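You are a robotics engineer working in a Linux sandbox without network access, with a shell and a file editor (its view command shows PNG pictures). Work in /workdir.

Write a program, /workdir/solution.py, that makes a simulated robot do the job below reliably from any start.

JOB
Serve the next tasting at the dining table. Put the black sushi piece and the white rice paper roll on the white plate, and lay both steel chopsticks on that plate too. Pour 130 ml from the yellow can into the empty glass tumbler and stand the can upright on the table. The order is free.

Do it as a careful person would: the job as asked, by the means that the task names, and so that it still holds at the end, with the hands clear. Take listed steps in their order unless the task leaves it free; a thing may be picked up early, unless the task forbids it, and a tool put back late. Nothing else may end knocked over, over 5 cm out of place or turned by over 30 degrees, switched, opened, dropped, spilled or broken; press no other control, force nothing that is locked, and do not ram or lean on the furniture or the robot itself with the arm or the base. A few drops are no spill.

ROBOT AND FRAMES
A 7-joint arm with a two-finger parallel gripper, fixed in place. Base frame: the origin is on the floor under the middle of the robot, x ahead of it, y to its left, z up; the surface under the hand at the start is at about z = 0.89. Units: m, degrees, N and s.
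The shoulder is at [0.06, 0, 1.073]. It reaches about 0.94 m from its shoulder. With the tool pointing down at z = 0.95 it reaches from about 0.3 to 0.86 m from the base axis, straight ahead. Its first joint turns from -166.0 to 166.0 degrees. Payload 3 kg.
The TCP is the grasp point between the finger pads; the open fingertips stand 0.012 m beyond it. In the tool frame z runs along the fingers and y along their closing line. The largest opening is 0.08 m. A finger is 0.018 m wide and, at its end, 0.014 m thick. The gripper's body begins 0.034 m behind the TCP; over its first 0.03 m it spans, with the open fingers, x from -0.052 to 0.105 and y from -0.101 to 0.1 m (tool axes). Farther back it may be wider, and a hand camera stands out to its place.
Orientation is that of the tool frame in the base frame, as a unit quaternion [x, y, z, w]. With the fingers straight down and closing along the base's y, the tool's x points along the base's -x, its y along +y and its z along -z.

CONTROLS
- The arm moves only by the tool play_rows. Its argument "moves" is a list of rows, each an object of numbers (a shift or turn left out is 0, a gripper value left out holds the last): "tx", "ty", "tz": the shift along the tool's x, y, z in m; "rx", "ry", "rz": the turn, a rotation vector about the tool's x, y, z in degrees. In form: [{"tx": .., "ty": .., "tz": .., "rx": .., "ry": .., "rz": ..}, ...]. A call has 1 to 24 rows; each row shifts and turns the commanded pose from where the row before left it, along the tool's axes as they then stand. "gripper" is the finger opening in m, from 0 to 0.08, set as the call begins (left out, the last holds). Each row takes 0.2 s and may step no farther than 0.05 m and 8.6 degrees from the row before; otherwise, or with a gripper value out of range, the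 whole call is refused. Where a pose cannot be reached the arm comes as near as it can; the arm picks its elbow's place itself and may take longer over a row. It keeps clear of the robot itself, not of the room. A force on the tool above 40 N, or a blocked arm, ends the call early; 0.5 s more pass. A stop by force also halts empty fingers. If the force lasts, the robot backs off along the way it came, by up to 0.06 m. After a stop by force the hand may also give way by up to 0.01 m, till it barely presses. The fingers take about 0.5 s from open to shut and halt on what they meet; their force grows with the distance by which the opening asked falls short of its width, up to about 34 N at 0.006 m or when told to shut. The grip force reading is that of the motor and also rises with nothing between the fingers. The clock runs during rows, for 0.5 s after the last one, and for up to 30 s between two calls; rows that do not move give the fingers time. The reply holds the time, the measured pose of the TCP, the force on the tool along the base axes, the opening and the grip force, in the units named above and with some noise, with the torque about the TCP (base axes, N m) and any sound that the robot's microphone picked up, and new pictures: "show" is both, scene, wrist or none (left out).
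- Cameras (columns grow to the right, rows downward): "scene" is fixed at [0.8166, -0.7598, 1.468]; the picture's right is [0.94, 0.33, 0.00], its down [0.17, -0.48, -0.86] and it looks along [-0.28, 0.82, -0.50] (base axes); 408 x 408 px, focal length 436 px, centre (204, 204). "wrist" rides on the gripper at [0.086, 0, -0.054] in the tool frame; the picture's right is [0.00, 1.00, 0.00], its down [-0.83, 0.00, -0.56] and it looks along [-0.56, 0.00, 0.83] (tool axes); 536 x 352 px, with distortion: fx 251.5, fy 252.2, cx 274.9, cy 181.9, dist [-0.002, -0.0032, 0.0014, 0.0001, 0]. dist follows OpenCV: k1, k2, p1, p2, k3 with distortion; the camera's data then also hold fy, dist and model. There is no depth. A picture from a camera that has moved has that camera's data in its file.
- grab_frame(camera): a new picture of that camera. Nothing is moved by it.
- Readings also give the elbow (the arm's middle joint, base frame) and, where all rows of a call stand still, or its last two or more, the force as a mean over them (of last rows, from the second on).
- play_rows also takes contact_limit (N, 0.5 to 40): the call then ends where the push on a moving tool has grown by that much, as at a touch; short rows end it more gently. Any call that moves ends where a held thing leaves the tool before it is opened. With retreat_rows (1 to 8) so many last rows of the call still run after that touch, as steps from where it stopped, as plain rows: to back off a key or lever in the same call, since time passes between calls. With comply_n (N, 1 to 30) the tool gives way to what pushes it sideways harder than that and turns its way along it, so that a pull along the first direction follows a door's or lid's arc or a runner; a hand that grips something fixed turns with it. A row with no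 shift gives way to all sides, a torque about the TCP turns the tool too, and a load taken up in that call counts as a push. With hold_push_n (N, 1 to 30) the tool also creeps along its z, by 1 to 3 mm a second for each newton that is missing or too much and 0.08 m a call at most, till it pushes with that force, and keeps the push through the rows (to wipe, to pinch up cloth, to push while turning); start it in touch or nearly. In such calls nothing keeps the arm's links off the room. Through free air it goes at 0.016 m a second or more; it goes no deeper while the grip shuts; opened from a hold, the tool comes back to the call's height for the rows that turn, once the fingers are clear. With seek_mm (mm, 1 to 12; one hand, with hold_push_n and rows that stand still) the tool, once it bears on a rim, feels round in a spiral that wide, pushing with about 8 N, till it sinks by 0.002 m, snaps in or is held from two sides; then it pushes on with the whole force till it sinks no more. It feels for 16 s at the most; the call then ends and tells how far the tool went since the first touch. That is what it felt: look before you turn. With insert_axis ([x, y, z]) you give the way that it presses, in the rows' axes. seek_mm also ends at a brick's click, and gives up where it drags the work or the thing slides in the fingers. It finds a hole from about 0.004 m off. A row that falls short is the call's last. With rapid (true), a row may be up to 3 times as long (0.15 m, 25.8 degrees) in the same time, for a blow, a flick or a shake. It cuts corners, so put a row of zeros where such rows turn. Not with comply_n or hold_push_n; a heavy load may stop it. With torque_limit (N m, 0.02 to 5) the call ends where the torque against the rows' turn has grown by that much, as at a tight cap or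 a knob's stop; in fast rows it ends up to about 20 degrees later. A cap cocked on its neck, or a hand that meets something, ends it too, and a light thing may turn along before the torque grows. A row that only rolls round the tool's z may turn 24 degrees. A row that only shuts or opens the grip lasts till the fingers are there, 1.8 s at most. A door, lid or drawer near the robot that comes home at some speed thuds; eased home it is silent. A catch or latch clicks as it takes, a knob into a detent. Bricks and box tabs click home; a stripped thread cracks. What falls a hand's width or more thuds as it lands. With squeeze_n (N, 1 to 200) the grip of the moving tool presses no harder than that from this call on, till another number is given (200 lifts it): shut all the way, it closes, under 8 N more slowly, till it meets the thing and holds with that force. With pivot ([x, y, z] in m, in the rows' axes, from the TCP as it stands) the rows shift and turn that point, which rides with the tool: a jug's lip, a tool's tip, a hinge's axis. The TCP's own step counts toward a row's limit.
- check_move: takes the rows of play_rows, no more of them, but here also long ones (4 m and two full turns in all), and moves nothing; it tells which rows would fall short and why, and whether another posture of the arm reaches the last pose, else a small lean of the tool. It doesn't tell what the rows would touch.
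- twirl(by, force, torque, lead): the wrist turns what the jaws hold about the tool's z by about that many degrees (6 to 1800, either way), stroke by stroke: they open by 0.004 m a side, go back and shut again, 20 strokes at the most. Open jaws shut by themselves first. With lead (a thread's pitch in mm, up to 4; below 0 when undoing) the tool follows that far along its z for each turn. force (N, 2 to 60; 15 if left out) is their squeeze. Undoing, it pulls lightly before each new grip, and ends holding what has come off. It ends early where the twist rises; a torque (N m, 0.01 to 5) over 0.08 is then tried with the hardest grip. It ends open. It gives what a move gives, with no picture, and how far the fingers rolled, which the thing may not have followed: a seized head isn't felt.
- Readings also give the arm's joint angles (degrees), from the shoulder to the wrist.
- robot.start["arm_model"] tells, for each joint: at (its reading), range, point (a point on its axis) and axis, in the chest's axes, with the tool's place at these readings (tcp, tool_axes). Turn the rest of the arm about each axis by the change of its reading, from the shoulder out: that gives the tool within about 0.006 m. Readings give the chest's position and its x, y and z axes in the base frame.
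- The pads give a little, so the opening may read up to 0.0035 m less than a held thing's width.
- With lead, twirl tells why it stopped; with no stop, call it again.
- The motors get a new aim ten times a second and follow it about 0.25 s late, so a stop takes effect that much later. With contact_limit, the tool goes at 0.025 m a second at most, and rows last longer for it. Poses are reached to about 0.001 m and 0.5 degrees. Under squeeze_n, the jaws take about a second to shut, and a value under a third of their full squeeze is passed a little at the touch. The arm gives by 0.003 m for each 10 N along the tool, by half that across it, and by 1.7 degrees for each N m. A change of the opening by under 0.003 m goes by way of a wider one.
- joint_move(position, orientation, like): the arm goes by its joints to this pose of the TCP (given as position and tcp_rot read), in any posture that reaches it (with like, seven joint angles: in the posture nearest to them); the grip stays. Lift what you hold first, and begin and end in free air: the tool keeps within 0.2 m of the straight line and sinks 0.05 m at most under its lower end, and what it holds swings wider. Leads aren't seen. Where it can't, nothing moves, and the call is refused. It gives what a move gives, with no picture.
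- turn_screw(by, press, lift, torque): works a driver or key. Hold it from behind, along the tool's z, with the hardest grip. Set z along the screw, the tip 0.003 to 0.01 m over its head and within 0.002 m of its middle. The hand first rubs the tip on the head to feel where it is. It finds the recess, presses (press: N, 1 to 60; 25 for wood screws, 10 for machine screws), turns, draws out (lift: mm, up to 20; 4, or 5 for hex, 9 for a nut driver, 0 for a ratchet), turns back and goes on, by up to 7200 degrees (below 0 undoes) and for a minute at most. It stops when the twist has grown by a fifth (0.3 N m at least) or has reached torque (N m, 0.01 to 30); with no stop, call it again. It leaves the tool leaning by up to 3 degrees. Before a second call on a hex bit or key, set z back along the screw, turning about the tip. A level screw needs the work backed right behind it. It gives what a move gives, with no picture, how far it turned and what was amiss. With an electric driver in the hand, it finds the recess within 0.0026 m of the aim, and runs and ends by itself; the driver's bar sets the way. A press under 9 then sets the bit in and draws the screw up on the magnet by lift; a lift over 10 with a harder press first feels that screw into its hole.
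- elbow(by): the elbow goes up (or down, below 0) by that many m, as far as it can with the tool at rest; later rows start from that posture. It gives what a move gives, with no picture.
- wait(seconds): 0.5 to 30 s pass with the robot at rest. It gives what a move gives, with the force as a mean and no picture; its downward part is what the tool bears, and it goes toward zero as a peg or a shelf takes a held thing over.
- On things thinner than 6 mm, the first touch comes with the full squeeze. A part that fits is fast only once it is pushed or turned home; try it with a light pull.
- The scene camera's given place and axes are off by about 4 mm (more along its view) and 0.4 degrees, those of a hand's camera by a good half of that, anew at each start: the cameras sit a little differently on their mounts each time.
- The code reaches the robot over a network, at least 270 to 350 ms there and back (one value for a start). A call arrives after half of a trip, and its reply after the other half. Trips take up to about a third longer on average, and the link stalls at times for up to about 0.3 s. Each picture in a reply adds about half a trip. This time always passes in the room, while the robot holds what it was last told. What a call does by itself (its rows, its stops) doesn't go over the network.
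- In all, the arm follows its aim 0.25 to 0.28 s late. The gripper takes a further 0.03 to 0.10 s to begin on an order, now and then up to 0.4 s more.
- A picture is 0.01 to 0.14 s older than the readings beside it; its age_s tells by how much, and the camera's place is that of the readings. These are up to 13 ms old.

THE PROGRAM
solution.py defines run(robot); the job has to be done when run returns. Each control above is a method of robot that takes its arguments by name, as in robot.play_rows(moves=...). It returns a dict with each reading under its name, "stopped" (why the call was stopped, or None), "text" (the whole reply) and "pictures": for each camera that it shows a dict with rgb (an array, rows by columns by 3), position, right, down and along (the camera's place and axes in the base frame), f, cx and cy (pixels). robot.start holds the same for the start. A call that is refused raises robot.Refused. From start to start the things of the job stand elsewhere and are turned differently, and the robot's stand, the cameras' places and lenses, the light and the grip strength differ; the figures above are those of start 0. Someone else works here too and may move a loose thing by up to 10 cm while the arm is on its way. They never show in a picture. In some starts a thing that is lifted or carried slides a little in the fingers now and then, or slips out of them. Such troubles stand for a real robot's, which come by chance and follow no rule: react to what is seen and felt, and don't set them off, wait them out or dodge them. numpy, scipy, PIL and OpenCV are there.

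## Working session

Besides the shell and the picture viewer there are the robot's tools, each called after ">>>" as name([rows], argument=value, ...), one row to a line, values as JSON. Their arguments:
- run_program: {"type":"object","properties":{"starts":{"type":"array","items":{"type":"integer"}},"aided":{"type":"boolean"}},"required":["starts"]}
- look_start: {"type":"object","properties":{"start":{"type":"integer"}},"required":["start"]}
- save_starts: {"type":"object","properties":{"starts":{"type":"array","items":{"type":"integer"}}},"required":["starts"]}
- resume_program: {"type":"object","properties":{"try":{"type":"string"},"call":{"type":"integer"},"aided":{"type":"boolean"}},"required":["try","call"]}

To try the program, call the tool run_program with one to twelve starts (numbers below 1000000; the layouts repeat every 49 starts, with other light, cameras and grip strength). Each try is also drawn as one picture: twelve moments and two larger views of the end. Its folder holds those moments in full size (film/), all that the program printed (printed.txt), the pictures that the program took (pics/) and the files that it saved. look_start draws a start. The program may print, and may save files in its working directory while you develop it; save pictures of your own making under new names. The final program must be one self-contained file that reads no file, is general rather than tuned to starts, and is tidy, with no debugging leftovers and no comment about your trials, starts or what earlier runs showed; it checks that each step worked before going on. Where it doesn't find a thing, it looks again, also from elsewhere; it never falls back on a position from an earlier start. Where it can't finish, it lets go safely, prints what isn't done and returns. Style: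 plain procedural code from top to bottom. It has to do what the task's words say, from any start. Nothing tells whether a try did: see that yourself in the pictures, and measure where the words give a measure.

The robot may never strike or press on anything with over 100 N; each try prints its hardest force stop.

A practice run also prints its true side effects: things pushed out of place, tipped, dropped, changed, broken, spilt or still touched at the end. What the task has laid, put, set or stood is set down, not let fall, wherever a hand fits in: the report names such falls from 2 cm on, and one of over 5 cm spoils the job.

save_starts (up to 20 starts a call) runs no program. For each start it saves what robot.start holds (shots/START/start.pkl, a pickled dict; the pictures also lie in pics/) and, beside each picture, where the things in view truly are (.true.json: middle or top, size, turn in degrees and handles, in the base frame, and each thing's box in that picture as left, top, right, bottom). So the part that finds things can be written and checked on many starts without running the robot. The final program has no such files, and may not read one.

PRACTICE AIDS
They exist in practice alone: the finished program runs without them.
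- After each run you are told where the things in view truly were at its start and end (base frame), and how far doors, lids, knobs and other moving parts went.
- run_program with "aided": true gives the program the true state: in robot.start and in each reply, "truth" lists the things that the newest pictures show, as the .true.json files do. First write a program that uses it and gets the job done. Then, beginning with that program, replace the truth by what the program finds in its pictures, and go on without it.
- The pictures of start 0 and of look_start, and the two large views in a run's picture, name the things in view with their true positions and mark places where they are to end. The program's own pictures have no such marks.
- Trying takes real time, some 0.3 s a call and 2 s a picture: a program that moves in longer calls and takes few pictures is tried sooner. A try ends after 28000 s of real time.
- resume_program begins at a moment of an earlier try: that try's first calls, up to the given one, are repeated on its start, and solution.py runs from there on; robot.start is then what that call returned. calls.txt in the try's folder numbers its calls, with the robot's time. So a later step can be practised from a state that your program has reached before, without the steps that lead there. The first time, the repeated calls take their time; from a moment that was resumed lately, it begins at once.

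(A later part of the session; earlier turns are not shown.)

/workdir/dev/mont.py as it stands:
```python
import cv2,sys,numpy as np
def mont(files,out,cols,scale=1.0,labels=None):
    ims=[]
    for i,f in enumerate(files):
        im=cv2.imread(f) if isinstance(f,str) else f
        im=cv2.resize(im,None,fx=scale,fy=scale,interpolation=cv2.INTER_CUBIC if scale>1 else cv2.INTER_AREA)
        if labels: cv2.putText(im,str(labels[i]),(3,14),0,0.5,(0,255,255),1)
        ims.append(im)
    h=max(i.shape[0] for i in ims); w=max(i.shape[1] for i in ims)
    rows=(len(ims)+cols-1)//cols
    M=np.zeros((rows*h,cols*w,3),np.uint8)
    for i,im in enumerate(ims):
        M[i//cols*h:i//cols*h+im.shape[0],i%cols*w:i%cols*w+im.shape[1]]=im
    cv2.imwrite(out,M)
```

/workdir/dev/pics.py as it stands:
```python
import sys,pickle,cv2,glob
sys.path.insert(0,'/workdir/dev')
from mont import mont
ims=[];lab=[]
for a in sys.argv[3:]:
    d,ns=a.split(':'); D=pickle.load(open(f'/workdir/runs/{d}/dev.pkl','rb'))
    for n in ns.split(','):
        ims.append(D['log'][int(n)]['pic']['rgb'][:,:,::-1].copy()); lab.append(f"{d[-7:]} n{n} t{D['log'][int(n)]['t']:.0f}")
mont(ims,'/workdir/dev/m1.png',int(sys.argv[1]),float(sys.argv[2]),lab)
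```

```bash
cd /workdir && sed -n 1,9p runs/031_start83/log.txt | cut -c1-150; grep -h "see_chopstick \[[89]v" runs/0{18,19,24,29,31}*/log.txt | awk '$1<100{print $NF}' | sort | uniq -c | tr '\n' ' '; grep -n "see_chopstick" runs/031_start60/log.txt | head -14 | cut -c1-120; python dev/pics.py 3 0.8 031_start60:15,18,19 031_start83:2,3,17; awk '$2>110 && $2<175' runs/031_start60/calls.txt
```

```text
  23.2    see_plate [8v n7] plate [0.3898 0.0135] yaw 0 sc 0.61
  33.7    see_plate [8v n10] plate [0.388  0.0123] yaw 0 sc 0.71
  33.7    see_tumbler [8v n10] tumbler [0.2185 0.5177] yaw 0 sc 0.62
  33.7    see_can [8v n10] can [0.3478 0.525 ] yaw 0 sc 0.47
  33.7    see_chopstick [8v n10] chopstick [ 0.7915 -0.1931] yaw 54 sc 0.74
  33.7    see_chopstick [8v n10] chopstick [ 0.552 -0.1  ] yaw 32 sc 0.67
  33.7    see_sushi [8v n10] sushi [0.6895 0.1532] yaw 90 sc 1.04
  33.7    see_roll [8v n10] roll [0.7934 0.2744] yaw 35 sc 1.02
  33.7 learn_table -> None [ 0.3378 -0.0867  1.1162] 0.0799 
      1 0.41       2 0.48       1 0.50       2 0.51       1 0.55       2 0.57       1 0.59       1 0.60       2 0.61       2 0.62       4 0.63       1 0.64       3 0.65       3 0.66       8 0.67       6 0.68       2 0.69       3 0.70       3 0.71       6 0.72       3 0.73       4 0.74       1 0.75       3 0.77       2 0.79       1 0.80 5:  38.3    see_chopstick [8v n10] chopstick [0.6255 0.0032] yaw 40 sc 0.55
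6:  38.3    see_chopstick [8v n10] chopstick [ 0.7627 -0.0896] yaw 32 sc 0.48
13:  82.6    see_chopstick [2v n14] chopstick [0.6242 0.0017] yaw 39 sc 0.80
16:  98.9    see_chopstick [1v n15] chopstick [0.6271 0.0044] yaw 39 sc 0.73
17:  98.9    see_chopstick [1v n15] chopstick [0.6436 0.018 ] yaw 39 sc 0.74
26: 158.5    see_chopstick [2v n21] chopstick [ 0.7166 -0.1021] yaw 31 sc 0.50
27: 158.5    see_chopstick [1v n21] chopstick [ 0.717  -0.1015] yaw 34 sc 0.31
28: 158.5    see_chopstick [1v n21] chopstick [ 0.7165 -0.1021] yaw 31 sc 0.46
29: 183.5    see_chopstick [2v n23] chopstick [ 0.6554 -0.1618] yaw 31 sc 0.33
30: 183.5    see_chopstick [1v n23] chopstick [ 0.6545 -0.161 ] yaw 30 sc 0.32
31: 183.5    see_chopstick [1v n23] chopstick [ 0.6552 -0.1615] yaw 31 sc 0.34
32: 228.5    see_chopstick [9v n32] chopstick [0.6581 0.5942] yaw 49 sc 0.43
33: 245.0    see_chopstick [2v n34] chopstick [0.7914 0.5651] yaw 140 sc 0.38
34: 245.0    see_chopstick [1v n34] chopstick [0.6237 0.5658] yaw 50 sc 0.56
40 111.6 s play_rows
41 115.7 s play_rows
42 117.0 s play_rows
43 118.5 s play_rows
44 124.6 s play_rows
45 126.2 s play_rows
46 127.7 s play_rows
47 129.0 s play_rows
48 130.2 s play_rows
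49 131.5 s play_rows
50 134.2 s play_rows
51 135.5 s play_rows
52 136.8 s play_rows
53 139.1 s joint_move
54 139.4 s grab_frame
55 142.1 s joint_move
56 142.5 s grab_frame
57 146.2 s joint_move
58 146.6 s grab_frame
59 152.4 s joint_move
60 152.8 s grab_frame
61 154.8 s joint_move
62 155.2 s grab_frame
63 158.5 s joint_move
64 159.0 s grab_frame
```

View /workdir/dev/m1.png

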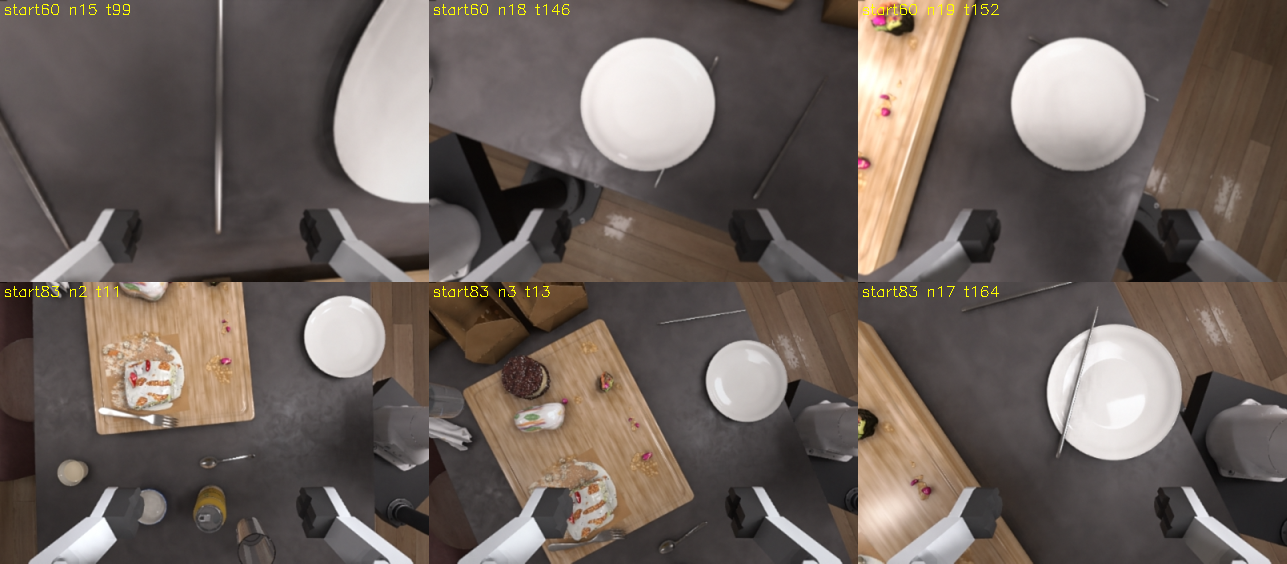

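```bash
cd /workdir; wc -l src/*.py; cat src/p1_head.py src/p2_*.py
```

```text
  159 src/p1_head.py
  163 src/p2_arm.py
  336 src/p3_vision.py
  120 src/p4_find.py
  239 src/p5_plan.py
  327 src/p6_steps.py
 1344 total
"""Serves a tasting: two chopsticks, the sushi piece and the rice paper roll go onto the plate,
and 130 ml go from the can into the tumbler.

Things are found with the wrist camera, set down by touch, and the drink is measured by weight.
Lengths are in m, angles in degrees, places in the base frame. A pose is a pair (place, axes).
"""
import itertools

import cv2
import numpy as np
from scipy.ndimage import grey_erosion, maximum_filter1d
from scipy.optimize import least_squares
from scipy.spatial.transform import Rotation

UP = np.array([0.0, 0.0, 1.0])
TABLE, BOARD, PLATE_FLOOR, PLATE_RIM, TUMBLER_RIM, CAN_TOP = 0.89, 0.945, 0.898, 0.91, 0.982, 1.01
CUTLERY_TOP, CLUTTER_TOP, FOOD_TOP, BOX_TOP = 0.896, 0.925, 0.992, 1.04
FREE_AIR = 1.1
NEARBY, EVERYWHERE = 0.14, 0.95
CELL = 0.008  # of the height map

# Outlines from above: half length, half width, corner radius.
OUTLINE = {
    'table': (0.7, 0.4125, 0.01), 'board': (0.231, 0.18, 0.015), 'plate': (0.099, 0.099, 0.099),
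    'tumbler': (0.0385, 0.0385, 0.0385), 'can': (0.033, 0.033, 0.033), 'lid': (0.028, 0.028, 0.028),
    'chopstick': (0.115, 0.002, 0.002), 'sushi': (0.02, 0.013, 0.012), 'roll': (0.047, 0.022, 0.018),
}
HEIGHT = {'plate': 0.02, 'tumbler': 0.092, 'can': 0.12, 'chopstick': 0.005, 'sushi': 0.031, 'roll': 0.047}

# The least score at which a close look counts as having found a thing.
SURE = {'plate': 0.35, 'tumbler': 0.4, 'can': 0.25, 'chopstick': 0.5, 'sushi': 0.7, 'roll': 0.75}

# Opening on the way in, squeeze (N), and the least and greatest width of a good hold.
GRIP = {
    'chopstick': (0.03, 12, 0.001, 0.009), 'sushi': (0.056, 4, 0.012, 0.045),
    'roll': (0.058, 6, 0.03, 0.054), 'can': (0.08, 8, 0.0603, 0.072),
}

# Places on the plate, along and across the way the chopsticks lie, in the order of serving.
SLOTS = {'chopstick 1': (0, 0.057), 'chopstick 2': (0, 0.032), 'sushi': (0.05, -0.022), 'roll': (-0.027, -0.023)}

PORTION = 130.0  # ml
NEWTON_PER_ML = 0.00981
HALF_TILT = 48  # here the camera looks past the can at the tumbler
DRY_TILT = 63  # up to this tilt nothing leaves the can
ML_PER_DEGREE = 8.5  # what leaves it for each further degree
CAN_PITCH = 45
CAN_SQUEEZE = 28  # N, once the can is seated between the pads
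CAN_NECK = 0.057  # the fingers shut no further: snapping at the neck of a can that slips would flick it over
CAN_HOLD = (0.005, 0.024)  # the can is held this far short of its axis and below its top
CAN_SIDES = 14  # its wall has so many flats, one of them right below the hole
CAMERA = np.array([0.086, 0.0, -0.054])  # in the tool frame

state = {}  # the robot, its last reply, the pictures of the table and the thing in the hand
known = {}  # where each thing was last seen


class Trouble(Exception):
    """A step did not work."""


# ---------------------------------------------------------------- geometry

def direction(angle):
    a = np.radians(angle)
    return np.stack([np.cos(a), np.sin(a), 0 * a], -1)


def spin(angle, axis=UP):
    return Rotation.from_rotvec(np.radians(angle) * axis).as_matrix()


def wrap(angle):
    return (angle + 180) % 360 - 180


def at_height(p, z):
    return np.array([p[0], p[1], z])


def apart(a, b):
    return np.linalg.norm((a - b)[..., :2], axis=-1)


def bearing(p):
    """Direction of a place as seen from the arm's first axis."""
    d = p - state['axis']
    return np.degrees(np.arctan2(d[..., 1], d[..., 0]))


def reach(p):
    return apart(p, state['axis'])


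def polar(angle, radius, z):
    return at_height(state['axis'] + radius * direction(angle), z)


def tool_axes(azimuth, pitch):
    """Fingers pointing toward azimuth and by pitch below the level, with the camera on top."""
    u, b = direction(azimuth), np.radians(pitch)
    x, z = np.sin(b) * u + np.cos(b) * UP, np.cos(b) * u - np.sin(b) * UP
    return np.stack([x, np.cross(z, x), z], -1)


def azimuth_of(axes):
    return np.degrees(np.arctan2(axes[0, 1], -axes[1, 1]))


def heading(p, axes):
    """The tool's turn about the vertical against its bearing, counted as the last joint runs."""
    twist = np.degrees(np.arctan2(-axes[..., 1, 0] - axes[..., 0, 1], axes[..., 1, 1] - axes[..., 0, 0]))
    return wrap(twist - bearing(p) - 42) + 42


def outside(name, along, across):
    """Distance from the outline of a thing, below 0 within it."""
    length, width, corner = OUTLINE[name]
    a, b = abs(along) - length + corner, abs(across) - width + corner
    return np.hypot(np.maximum(a, 0), np.maximum(b, 0)) + np.minimum(np.maximum(a, b), 0) - corner


def distance_to(thing, points):
    d = points - thing['at']
    return outside(thing['name'], d @ direction(thing['yaw']), d @ direction(thing['yaw'] + 90))


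def level_grid(centre, half, step, z):
    ticks = step * np.arange(-round(half / step), round(half / step) + 1)
    x, y = np.meshgrid(centre[0] + ticks, centre[1] + ticks)
    return np.stack([x, y, z + 0 * x], -1)


def block(x, y, z):
    """Points that fill a box with these ranges."""
    ticks = [np.linspace(lo, hi, 1 + int(np.ceil((hi - lo) / 0.014))) for lo, hi in (x, y, z)]
    return np.stack(np.meshgrid(*ticks), -1).reshape(-1, 3)


def finger_points(opening):
    """The two fingers in the tool frame."""
    sections = ((0.012, 0, 0.014), (-0.008, 0, 0.016), (-0.034, 0.005, 0.027))
    one = np.array([(x, opening / 2 + y, z) for x in (-0.009, 0.009) for z, *sides in sections for y in sides])
    return [one, one * [1, -1, 1]]


def body_points(thing):
    """Points that fill a thing where it stands."""
    length, width, _ = OUTLINE[thing['name']]
    points = block((-length, length), (-width, width), (0, HEIGHT[thing['name']]))
    points = points[outside(thing['name'], points[:, 0], points[:, 1]) < 0.003]
    return points @ spin(thing['yaw']).T + at_height(thing['at'], thing['foot'])


# Palm, camera, the box across from it and the wrist, in the tool frame.
HAND = np.concatenate([
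    block((-0.022, 0.022), (-0.101, 0.101), (-0.09, -0.034)), block((0.07, 0.11), (-0.018, 0.018), (-0.08, -0.04)),
    block((-0.052, -0.025), (-0.02, 0.02), (-0.075, -0.036)), block((-0.06, 0.06), (-0.06, 0.06), (-0.24, -0.115))[::3],
])


# ---------------------------------------------------------------- the arm

def learn_arm(start):
    model, chest, frame = start['arm_model'], np.array(start['chest position']), np.array(start['chest axes'])
    axis = np.array(model['axis']) @ frame
    state['arm'] = dict(
        at=np.radians(model['at']), range=np.radians(model['range']), point=np.array(model['point']) @ frame + chest,
        axis=axis / np.linalg.norm(axis, axis=1, keepdims=True), tcp=model['tcp'] @ frame + chest,
        tool=Rotation.from_matrix((np.array(model['tool_axes']) @ frame).T).as_matrix())
    state['axis'] = at_height(state['arm']['point'][0], 0)


def forward(joints):
    """Places, axes and Jacobians of the tool for rows of joint angles in radians."""
    arm = state['arm']
    turn, shift, axes, points = np.tile(np.eye(3), (len(joints), 1, 1)), 0, [], []
    for axis, point, angle in zip(arm['axis'], arm['point'], (joints - arm['at']).T):
        axes.append(turn @ axis)
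        points.append(turn @ point + shift)
        turn = turn @ Rotation.from_rotvec(np.outer(angle, axis)).as_matrix()
        shift = points[-1] - turn @ point
    tcp, axes, points = turn @ arm['tcp'] + shift, np.stack(axes, 1), np.stack(points, 1)
    return tcp, turn @ arm['tool'], np.concatenate([np.cross(axes, tcp[:, None] - points), 0.3 * axes], 2).swapaxes(1, 2)


def solve(poses, joints=None):
    """Joint angles for each pose, and the room in degrees that they leave: below 0 for a pose out of reach."""
    places, axes = (np.array(part) for part in zip(*poses))
    low, high = state['arm']['range'].T
    if joints is None:
        joints = np.tile(np.radians([0, 10, 0, 110, 0, 65, 0]), (len(places), 1))
        joints[:, 0], joints[:, 6] = np.radians(bearing(places)), -np.radians(heading(places, axes))
    for settling in np.arange(30) >= 24:
        tcp, tool, jacobian = forward(joints)
        miss = np.c_[places - tcp, 0.3 * Rotation.from_matrix(axes @ tool.swapaxes(1, 2)).as_rotvec()]
        ease = -0.25 * ((2 * joints - low - high) / (high - low)) ** 5 - 0.05 * joints * (np.arange(7) == 2)
        ease = (ease * ~settling)[..., None]
        damped = jacobian @ jacobian.swapaxes(1, 2) + 1e-4 * np.eye(6)
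        step = (ease + jacobian.swapaxes(1, 2) @ np.linalg.solve(damped, miss[..., None] - jacobian @ ease))[..., 0]
        joints = np.clip(joints + step / np.maximum(1, abs(step).max(1, keepdims=True) / 0.3), low, high)
    room = np.minimum(joints - low, high - joints).min(1)
    room = np.degrees(np.minimum(room, joints[:, 3] - np.radians(27)))
    return joints, np.where(np.linalg.norm(miss, axis=1) < 0.002, room, -90)


def solve_paths(paths):
    """For paths of equal length: the joint angles at their ends and the least room on the way."""
    joints, least = None, np.inf
    for poses in zip(*paths):
        joints, room = solve(poses, joints)
        least = np.minimum(least, room)
    return joints, least


def call(control, **arguments):
    try:
        reply = getattr(state['robot'], control)(**arguments)
    except state['robot'].Refused as refusal:
        raise Trouble(f'{control} was refused: {refusal}')
    if 'position' in reply:
        state['reply'] = reply
    return reply


def pose():
    return np.array(state['reply']['position']), Rotation.from_quat(state['reply']['tcp_rot']).as_matrix()


def rows_along(path, step, turn):
    """Rows that lead from the present pose through the poses of a path."""
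    rows = []
    for (p0, axes0), (p1, axes1) in zip([pose(), *path], path):
        rotation = Rotation.from_matrix(axes0.T @ axes1).as_rotvec(degrees=True)
        count = max(1, int(np.ceil(max(np.linalg.norm(p1 - p0) / step, np.linalg.norm(rotation) / turn))))
        for i in range(count):
            shift = (axes0 @ spin(i / count, rotation)).T @ (p1 - p0)
            rows.append(dict(zip(('tx', 'ty', 'tz', 'rx', 'ry', 'rz'), (np.r_[shift, rotation] / count).tolist())))
    return rows


def can_follow(path):
    some = [path[i] for i in np.unique(np.linspace(0, len(path) - 1, 24).round().astype(int))]
    return 'would fall short' not in call('check_move', moves=rows_along(some, np.inf, np.inf))


def check_hold():
    """Raises if the thing that was in the hand is gone; it is then sought below where that happened."""
    held = state['held']
    if held and state['reply']['gripper_width'] < GRIP[held['name']][2]:
        known[held['key']]['at'] = at_height(pose()[0], held['at'][2])
        state['held'] = None
        raise Trouble(f"the {held['name']} slipped out of the fingers")


def follow(path, step=0.025, **options):
    """Moves along a path. Tells whether a touch ended the move, which only a move with contact_limit may do."""
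    rows = rows_along(path, step, 6.0) + [{}]
    for first in range(0, len(rows), 24):
        stopped = call('play_rows', moves=rows[first:first + 24], **options)['stopped']
        if stopped and 'force' not in stopped:
            call('play_rows', moves=[{}] * 5)
        check_hold()
        if stopped and 'contact_limit' in options and 'force' in stopped:
            return True
        if stopped:
            raise Trouble(f'a move was stopped: {stopped}')
    (p, axes), (goal, goal_axes) = pose(), path[-1]
    if np.linalg.norm(p - goal) > 0.012 or Rotation.from_matrix(axes.T @ goal_axes).magnitude() > np.radians(3):
        raise Trouble('a move fell short')
    return False


def set_fingers(opening, **options):
    call('play_rows', moves=[{}], gripper=float(np.clip(opening, 0, 0.08)), **options)
    return call('play_rows', moves=[{}] * 2)['gripper_width']


def above(p, axes):
    """The pose in free air over a low one; far out it is drawn in, to stay within reach."""
    rise = max(0, FREE_AIR - p[2])
    return polar(bearing(p), reach(p) - 0.35 * rise * (reach(p) > 0.68), p[2] + rise), axes


def rise():
    p, axes = pose()
    if p[2] < FREE_AIR - 0.015:
        back = p - 0.04 * axes[:, 2]
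        follow([(back, axes), above(back, axes)])


def jump(goal, joints):
    """Takes the empty hand through free air to a pose; tells whether it got there."""
    rise()
    try:
        call('joint_move', position=goal[0].tolist(), orientation=Rotation.from_matrix(goal[1]).as_quat().tolist(),
             like=np.degrees(joints).tolist())
    except Trouble:
        return False
    return np.linalg.norm(pose()[0] - goal[0]) < 0.01


def lower_to_touch(z, margin, force):
    """Lowers the hand until it feels the support that is expected with the hand at height z."""
    p, axes = pose()
    follow([(at_height(p, min(p[2], z + margin)), axes)], 0.004, contact_limit=force + 1)
    for _ in range(4):
        before = pose()[0][2]
        if not follow([(at_height(p, z - 0.012), axes)], 0.001, contact_limit=force):
            raise Trouble('nothing was felt below the hand')
        if pose()[0][2] < z + 0.004 or pose()[0][2] > before - 0.002:
            break
    if pose()[0][2] > z + margin + 0.005:
        raise Trouble('something is in the way below the hand')


def weigh(seconds):
    """Mean upward force on the hand."""
    count = int(np.ceil(seconds / 30))
    force = np.mean([call('wait', seconds=seconds / count)['mean force'][2] for _ in range(count)])
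    check_hold()
    return force
```

```bash
cd /workdir; cat src/p3_*.py
```

```text
# ---------------------------------------------------------------- seeing

def camera_pose(view, mount):
    """Place and axes of the camera, corrected by the shift and turn by which it sits off its mount."""
    axes = np.array([view['right'], view['down'], view['along']]).T
    return view['position'] + axes @ mount[:3], axes @ Rotation.from_rotvec(mount[3:]).as_matrix()


def project(view, points):
    position, axes = camera_pose(view, state['mount'])
    d = (points - position) @ axes
    depth = np.maximum(d[..., 2], 0.001)
    x, y = np.clip(d[..., 0] / depth, -2, 2), np.clip(d[..., 1] / depth, -2, 2)
    k1, k2, p1, p2, k3 = view['dist']
    r2 = x * x + y * y
    radial = 1 + np.minimum(r2, 2) * (k1 + np.minimum(r2, 2) * (k2 + np.minimum(r2, 2) * k3))
    u = view['cx'] + view['f'] * (x * radial + 2 * p1 * x * y + p2 * (r2 + 2 * x * x))
    v = view['cy'] + view['fy'] * (y * radial + p1 * (r2 + 2 * y * y) + 2 * p2 * x * y)
    return np.stack([u, v], -1).astype(np.float32)


def make_view(picture, hidden):
    """A picture in which the bodies spanned by the given sets of points are blanked out."""
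    blank = np.zeros(picture['rgb'].shape[:2], np.uint8)
    for points in hidden:
        cv2.fillConvexPoly(blank, cv2.convexHull(project(picture, points).astype(np.int32)), 1)
    whole = picture['rgb'].astype(np.float32) + 4
    return dict(picture, whole=whole, rgb=np.where(spread(blank, 21)[..., None] > 0, np.float32(np.nan), whole))


def photograph():
    p, axes = pose()
    hidden = finger_points(state['reply']['gripper_width']) + ([state['held']['points']] if state['held'] else [])
    return make_view(call('grab_frame', camera='wrist')['pictures']['wrist'], [p + points @ axes.T for points in hidden])


def table_tint(views):
    """Colour cast of the camera, taken from the grey table top."""
    rgb = np.concatenate([view['rgb'][::4, ::4].reshape(-1, 3) for view in views])
    colour = rgb / rgb[:, 1:2]
    tint = np.ones(3, np.float32)
    for tolerance in (0.25, 0.12, 0.06):
        tint = np.median(colour[abs(colour - tint).max(1) < tolerance], 0)
    return tint


def sample(view, grid):
    """Log brightness, red/green and blue/green at the points of a grid; nan where they are not seen.
    Where a pale colour is so bright that its red is cut off, that red is estimated from the blue."""
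    raw = cv2.remap(view['rgb'], project(view, grid), None, cv2.INTER_LINEAR, borderValue=(np.nan,) * 3)
    rgb = raw / state['tint']
    red, blue = rgb[..., 0] / rgb[..., 1], rgb[..., 2] / rgb[..., 1]
    cut_off = (raw[..., 0] > 250) & (blue > 0.72)
    return np.log(rgb.mean(-1)), np.where(cut_off, np.maximum(red, 1 + 0.75 * (1 - blue)), red), blue


def is_grey(red, blue):
    return (abs(red - 1) < 0.075) & (abs(blue - 1) < 0.075)


def is_wood(red, blue):
    return (red > 1.07) & (red < 1.26) & (blue > 0.64) & (blue < 0.9)


def is_cardboard(red, blue):
    return (red > 1.24) & (red < 1.45) & (blue > 0.5) & (blue < 0.73)


def is_yellow(red, blue):
    return (blue < 0.72) & (red > 1.02) & (red - 1 < 0.56 * (1 - blue))


def colourful(red, blue):
    """0 for greys and browns, above 0 for reds and purples, below 0 for greens and yellows."""
    return red - 1 - 0.75 * (1 - blue)


def smooth(image, sigma):
    seen = np.isfinite(image).astype(np.float32)
    return cv2.GaussianBlur(np.nan_to_num(image), (0, 0), sigma) / (cv2.GaussianBlur(seen, (0, 0), sigma) + 1e-6)


def background(light, size):
    """The median around each point: it keeps the edges of areas and drops thin lines."""
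    filled = np.where(np.isfinite(light), light, smooth(light, size / 2))
    coded = np.clip((filled - 2.4) * 80, 0, 255).astype(np.uint8)
    return (cv2.medianBlur(coded, int(size) | 1) + 0.5).astype(np.float32) / 80 + 2.4


def spread(image, size):
    """The greatest value around each point."""
    return cv2.dilate(image.astype(np.float32), cv2.getStructuringElement(cv2.MORPH_ELLIPSE, (int(size) | 1,) * 2))


def closed(image, size):
    return -spread(-spread(image, size), size)


def evidence(views, grid, cue):
    """Mean of a cue over the views that see each point of a grid, 0 where none does."""
    total, count = np.zeros(grid.shape[:2], np.float32), np.zeros(grid.shape[:2], np.float32)
    for view in views:
        rows, columns = np.nonzero(np.isfinite(sample(view, grid[::8, ::8])[0]))
        if len(rows):
            part = np.s_[max(8 * rows.min() - 8, 0):8 * rows.max() + 8, max(8 * columns.min() - 8, 0):8 * columns.max() + 8]
            light, red, blue = sample(view, grid[part])
            total[part] += np.where(np.isfinite(light), cue(light, red, blue), 0)
            count[part] += np.isfinite(light)
    return total / np.maximum(count, 1)


def match(name, grid, allowed, bands, yaws=(0,)):
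    """Best place and turn of an outline. A band (image, from, to, weight) scores the image's mean at those distances from it."""
    step = grid[0, 1, 0] - grid[0, 0, 0]
    patch = level_grid((0, 0), np.hypot(*OUTLINE[name][:2]) + max(band[2] for band in bands), step, 0)
    best = dict(name=name, score=-np.inf)
    for yaw in yaws:
        d = outside(name, patch @ direction(yaw), patch @ direction(yaw + 90)).astype(np.float32)
        score = np.where(allowed, 0.0, -9.0)
        for image, lo, hi, weight in bands:
            mask = np.clip(np.minimum(d - lo, hi - d) / step + 0.5, 0, 1)
            score += weight * cv2.filter2D(image, -1, mask / mask.sum(), borderType=cv2.BORDER_CONSTANT)
        i = np.unravel_index(np.argmax(score), score.shape)
        if score[i] > best['score']:
            around = np.s_[max(i[0] - 3, 0):i[0] + 4, max(i[1] - 3, 0):i[1] + 4]
            peak = np.maximum(score[around] - score[i] + 0.15 * abs(score[i]), 0) + 1e-9
            best.update(at=np.tensordot(peak, grid[around]) / peak.sum(), yaw=float(yaw), score=float(score[i]))
    return best


def window(name, near, radius, step, z, avoid=()):
    """A grid around near, and the places in it where the middle of a thing may be."""
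    grid = level_grid(near, radius + OUTLINE[name][0] + 0.02, step, z)
    allowed = (np.linalg.norm((grid - near)[..., :2], axis=-1) < radius) & (reach(grid) < 1.05)
    if 'table' in known:
        allowed &= distance_to(known['table'], grid) < 0
    for thing in avoid:
        allowed &= distance_to(thing, grid) > 0.012
    return grid, allowed


def support(points):
    """Height of what a thing rests on at these places."""
    z = np.where(distance_to(known['board'], points) < 0, BOARD, TABLE)
    return np.where(distance_to(known['plate'], points) < 0, PLATE_FLOOR, z)


def resting_height(name, p):
    z = float(support(p))
    return PLATE_RIM if name == 'chopstick' and z == PLATE_FLOOR else z if name in ('chopstick', 'sushi', 'roll') else TABLE


def see_board(views, near, radius):
    grid, allowed = window('board', near, radius, 0.006, BOARD)
    wood = evidence(views, grid, lambda light, red, blue: is_wood(red, blue))
    return match('board', grid, allowed, [(wood, -0.03, 0, 1), (wood, 0, 0.03, -1)], np.arange(0, 180, 2))


def see_table(views, near, radius):
    grid, allowed = window('table', near, radius, 0.012, TABLE)
    grey = evidence(views, grid, lambda light, red, blue: 2 * is_grey(red, blue) - 1)
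    return match('table', grid, allowed, [(grey, -0.06, 0, 0.5), (grey, 0, 0.06, -0.5)], np.arange(0, 180, 1.5))


def see_plate(views, near, radius, avoid=()):
    step = 0.003 if radius > NEARBY else 0.001
    grid, allowed = window('plate', near, radius, step, PLATE_RIM, avoid)
    edge = evidence(views, grid, lambda light, red, blue: np.clip((light - smooth(light, 0.008 / step)) / 0.15, -1, 1))
    return match('plate', grid, allowed, [(edge, -0.006, 0, 0.5), (edge, 0, 0.006, -0.5)])


def see_tumbler(views, near, radius, avoid=()):
    step = 0.0015 if radius > NEARBY else 0.001
    grid, allowed = window('tumbler', near, radius, step, TUMBLER_RIM, [known['board'], known['plate'], *avoid])
    rim = evidence(views, grid, lambda light, red, blue: np.minimum(abs(light - background(light, 0.011 / step)) / 0.15, 1))
    return match('tumbler', grid, allowed, [(rim, -0.001, 0.001, 1), (rim, 0.003, 0.008, -0.7), (rim, -0.008, -0.003, -0.3)])


def see_can(views, near, radius, avoid=()):
    step = 0.002 if radius > NEARBY else 0.0007
    grid, allowed = window('can', near, radius, step, CAN_TOP, avoid)
    yellow = evidence(views, grid, lambda light, red, blue: is_yellow(red, blue))
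    return dict(match('lid', grid, allowed, [(yellow, 0, 0.004, 1), (yellow, -0.008, 0, -1)]), name='can')


def see_chopstick(views, near, radius, avoid=()):
    step, foot = (0.003, TABLE) if radius > NEARBY else (0.0015, resting_height('chopstick', near))
    grid, allowed = window('chopstick', near, radius, step, foot + 0.003, avoid)

    def on_plain_ground(light, red, blue):
        ground = background(light, 0.02 / step)
        even = spread(ground, 0.014 / step) + spread(-ground, 0.014 / step) < 0.3
        plain = is_grey(smooth(red, 0.006 / step), smooth(blue, 0.006 / step)) | (foot == BOARD)
        return even * plain * np.minimum(abs(light - ground) / 0.12, 1)

    line = evidence(views, grid, on_plain_ground)
    return match('chopstick', grid, allowed, [(line, -1, 0, 1), (line, 0.006, 0.013, -1)], np.arange(0, 180, 900 * step))


def see_sushi(views, near, radius, avoid=()):
    step = 0.003 if radius > NEARBY else 0.001
    grid, allowed = window('sushi', near, radius, step, 0.02, avoid)
    under = support(grid)
    grid[..., 2] += under

    def dark_or_speckled(light, red, blue):
        dark = smooth(light, 0.02 / step) - light > 0.5
        speckled = smooth(abs(light - smooth(light, 0.002 / step)), 0.001 / step) > 0.09
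        return closed(dark | speckled | (abs(colourful(red, blue)) > 0.12), 0.007 / step)

    body = evidence(views, grid, dark_or_speckled)
    busy = np.maximum(body, (under == BOARD) * evidence(views, grid, lambda light, red, blue: ~is_wood(red, blue)))
    green = evidence(views, grid, lambda light, red, blue: spread((red < 1.05) & (blue < 0.8), 0.04 / step))
    purple = evidence(views, grid, lambda light, red, blue: spread((red > 1.3) & (blue > 1.15), 0.04 / step))
    bands = [(body + 0.4 * green * purple, -1, 0, 1), (body, 0, 0.004, -0.3), (busy, 0.005, 0.02, -1.2)]
    return match('sushi', grid, allowed, bands, np.arange(0, 180, 10))


def see_roll(views, near, radius, avoid=()):
    step = 0.003 if radius > NEARBY else 0.0015
    grid, allowed = window('roll', near, radius, step, 0.028, avoid)
    under = support(grid)
    grid[..., 2] += under

    def pale(margin):
        return evidence(views, grid, lambda light, red, blue: (
            (red < 1.08) & (blue > 0.86) & (light > smooth(light, 0.04 / step) + margin)))

    filling = evidence(views, grid, lambda light, red, blue: abs(colourful(red, blue)) > 0.1)
    leaves = evidence(views, grid, lambda light, red, blue: spread((red < 0.87) & (blue < 0.85) & (blue > 0.6), 0.06 / step))
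    shade = evidence(views, grid, lambda light, red, blue: np.clip((smooth(light, 0.008 / step) - light) / 0.1, 0, 1))
    shade *= (under == PLATE_FLOOR) * (1 - filling)
    body = np.select([under == BOARD, under == TABLE], [pale(-0.25), pale(0.2)])
    body = closed(np.maximum(body, filling * leaves), 0.008 / step)
    bands = [(body, -1, 0, 1), (body, 0.002, 0.014, -1), (leaves, -1, 0, 0.4), (shade, 0, 0.007, 0.7), (shade, -1, -0.002, -0.7)]
    return match('roll', grid, allowed, bands, np.arange(0, 180, 5))


def see_opening(views, can):
    """Direction from the middle of the lid to its hole, which is dark and plain and lies across from the ring pull."""
    patch = level_grid((0, 0), 0.022, 0.0005, 0)
    grid, lid = patch + at_height(can['at'], CAN_TOP - 0.002), np.linalg.norm(patch, axis=-1) < 0.021
    dark = evidence(views, grid, lambda light, red, blue: np.clip((np.nanmedian(light) - light) / 0.2, -1, 1))
    busy = evidence(views, grid, lambda light, red, blue: np.minimum(abs(light - smooth(light, 4)) / 0.08, 1))

    def score(yaw):
        along, across = patch @ direction(yaw), patch @ direction(yaw + 90)
        size = np.hypot((along - 0.013) / 0.007, across / 0.0105)
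        hole, border = size < 0.8, lid & (size > 1.15) & (size < 1.7)
        pull = lid & (along < 0.002) & (abs(across) < 0.008)
        return dark[hole].mean() - dark[border].mean() + busy[pull].mean() - busy[hole].mean()

    return max(np.arange(0, 360, 3.0), key=score)


def stands_upright(can, view):
    """Whether the yellow wall is seen right below the lid."""
    d = view['position'] - can['at']
    side = direction(np.degrees(np.arctan2(d[1], d[0])) + np.arange(-60, 61, 5))
    light, red, blue = sample(view, can['at'] + 0.032 * side - np.linspace(0.02, 0.09, 15)[:, None, None] * UP)
    return is_yellow(red, blue).sum() >= 0.5 * np.isfinite(light).sum()


def see_slide(view):
    """By what angle the held can has swung between the fingers since they shut, and how far its lid has moved."""
    can, step = state['held'], 0.0006
    first, lid, (pivot, axes) = can['view'], at_height(can['at'], CAN_TOP), can['first grasp']
    far_side = np.outer([0.028, 0.033, 0.033], np.cross(UP, axes[:, 1])) - np.outer([0, 0.012, 0.11], UP)

    def edges(rgb, middle, half, turn):
        light = sample(dict(first, rgb=rgb), middle + level_grid((0, 0), half, step, 0) @ turn.T)[0]
        return np.nan_to_num(np.minimum(abs(light - smooth(light, 1.7)) / 0.08, 1) - 0.3)

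    def yellow_below(rgb):
        """For each row of a picture, by how much yellow prevails from there down in the middle columns."""
        rgb = rgb[:, round(first['cx']) - 20:round(first['cx']) + 20] / state['tint']
        return np.cumsum(is_yellow(rgb[..., 0] / rgb[..., 1], rgb[..., 2] / rgb[..., 1]).mean(1)[::-1] - 0.4)[::-1]

    disc = np.linalg.norm(level_grid((0, 0), 0.029, step, 0), axis=-1) < 0.029
    before, yellow = edges(first['whole'], lid, 0.029, np.eye(3)) * disc, yellow_below(view['whole'])
    rows = np.arange(len(yellow))
    top = project(first, lid + far_side)[:, 1].min()
    misplaced = np.argmax(np.where(abs(rows - top) < 12, yellow_below(first['whole']), -np.inf)) - top
    fits = []
    for swing, drop in itertools.product(np.arange(-10, 63, 2), np.arange(-0.004, 0.025, 0.002)):
        turn = spin(swing, axes[:, 1])
        middle = pivot + turn @ (lid - drop * UP - pivot)
        scores = cv2.matchTemplate(edges(view['whole'], middle, 0.029 + 15 * step, turn), before, cv2.TM_CCORR_NORMED)
        row, column = np.unravel_index(np.argmax(scores), scores.shape)
        middle = middle + turn @ [(column - 15) * step, (row - 15) * step, 0]
        rim, *wall = project(first, middle + far_side @ turn.T)[:, 1] + misplaced
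        yellow_wall = np.interp(min(wall), rows, yellow) - np.interp(rim, rows, yellow)
        fits.append((scores.max() + 0.01 * yellow_wall, swing, middle - lid))
    return max(fits, key=lambda fit: fit[0])[1:]


def fit_mount(views, plate):
    """The camera's shift and turn on its mount under which all views show the plate in one place."""
    rim = plate['at'] + 0.105 * direction(np.arange(0, 360, 10))[None]
    rays = []
    for view in views:
        seen = see_plate([view], plate['at'], 0.02)
        if np.isfinite(sample(view, rim)[0]).mean() > 0.8 and seen['score'] > SURE['plate']:
            position, axes = camera_pose(view, state['mount'])
            rays.append((view, (seen['at'] - position) @ axes))

    def misfit(x):
        poses = [camera_pose(view, x[:6]) for view, _ in rays]
        ends = [p + axes @ ray * (PLATE_RIM - p[2]) / (axes @ ray)[2] for (p, axes), (_, ray) in zip(poses, rays)]
        return np.r_[np.ravel([end[:2] - x[6:] for end in ends]) / 0.0005, x[:3] / 0.0025, x[3:6] / 0.004]

    return least_squares(misfit, np.r_[np.zeros(6), plate['at'][:2]], x_scale=0.001, loss='soft_l1').x[:6]


def map_heights(views):
    """Notes how high whatever stands on the table may be, cell by cell."""
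    grid = level_grid(known['table']['at'], 0.85, CELL, 0)

    def in_all_views(z, cue):
        return evidence(views, grid + z * UP, cue) > 0.85

    on_board = distance_to(known['board'], grid) < 0
    fine = level_grid(known['table']['at'], (len(grid) // 2) * CELL, CELL / 3, CUTLERY_TOP)
    lines = evidence(views, fine, lambda light, red, blue: np.minimum(abs(light - background(light, 17)) / 0.15, 1))
    cutlery = spread(smooth(lines, 1.2), 3)[::3, ::3] > 0.48
    clutter = in_all_views(TABLE + 0.01, lambda light, red, blue: ~is_grey(red, blue) | (abs(light - background(light, 21)) > 0.35))
    food = on_board & in_all_views(BOARD + 0.025, lambda light, red, blue: ~is_wood(red, blue))
    boxes = ~on_board & in_all_views(TABLE + 0.09, lambda light, red, blue: is_cardboard(red, blue))
    boxes = spread(-spread(-closed(boxes, 3), 3), 5) > 0
    state['grid'] = grid
    state['fixed'] = np.select([boxes, food, on_board, clutter, cutlery], [BOX_TOP, FOOD_TOP, BOARD, CLUTTER_TOP, CUTLERY_TOP], TABLE)


SEE = {'plate': see_plate, 'tumbler': see_tumbler, 'can': see_can, 'chopstick': see_chopstick, 'sushi': see_sushi, 'roll': see_roll}
```

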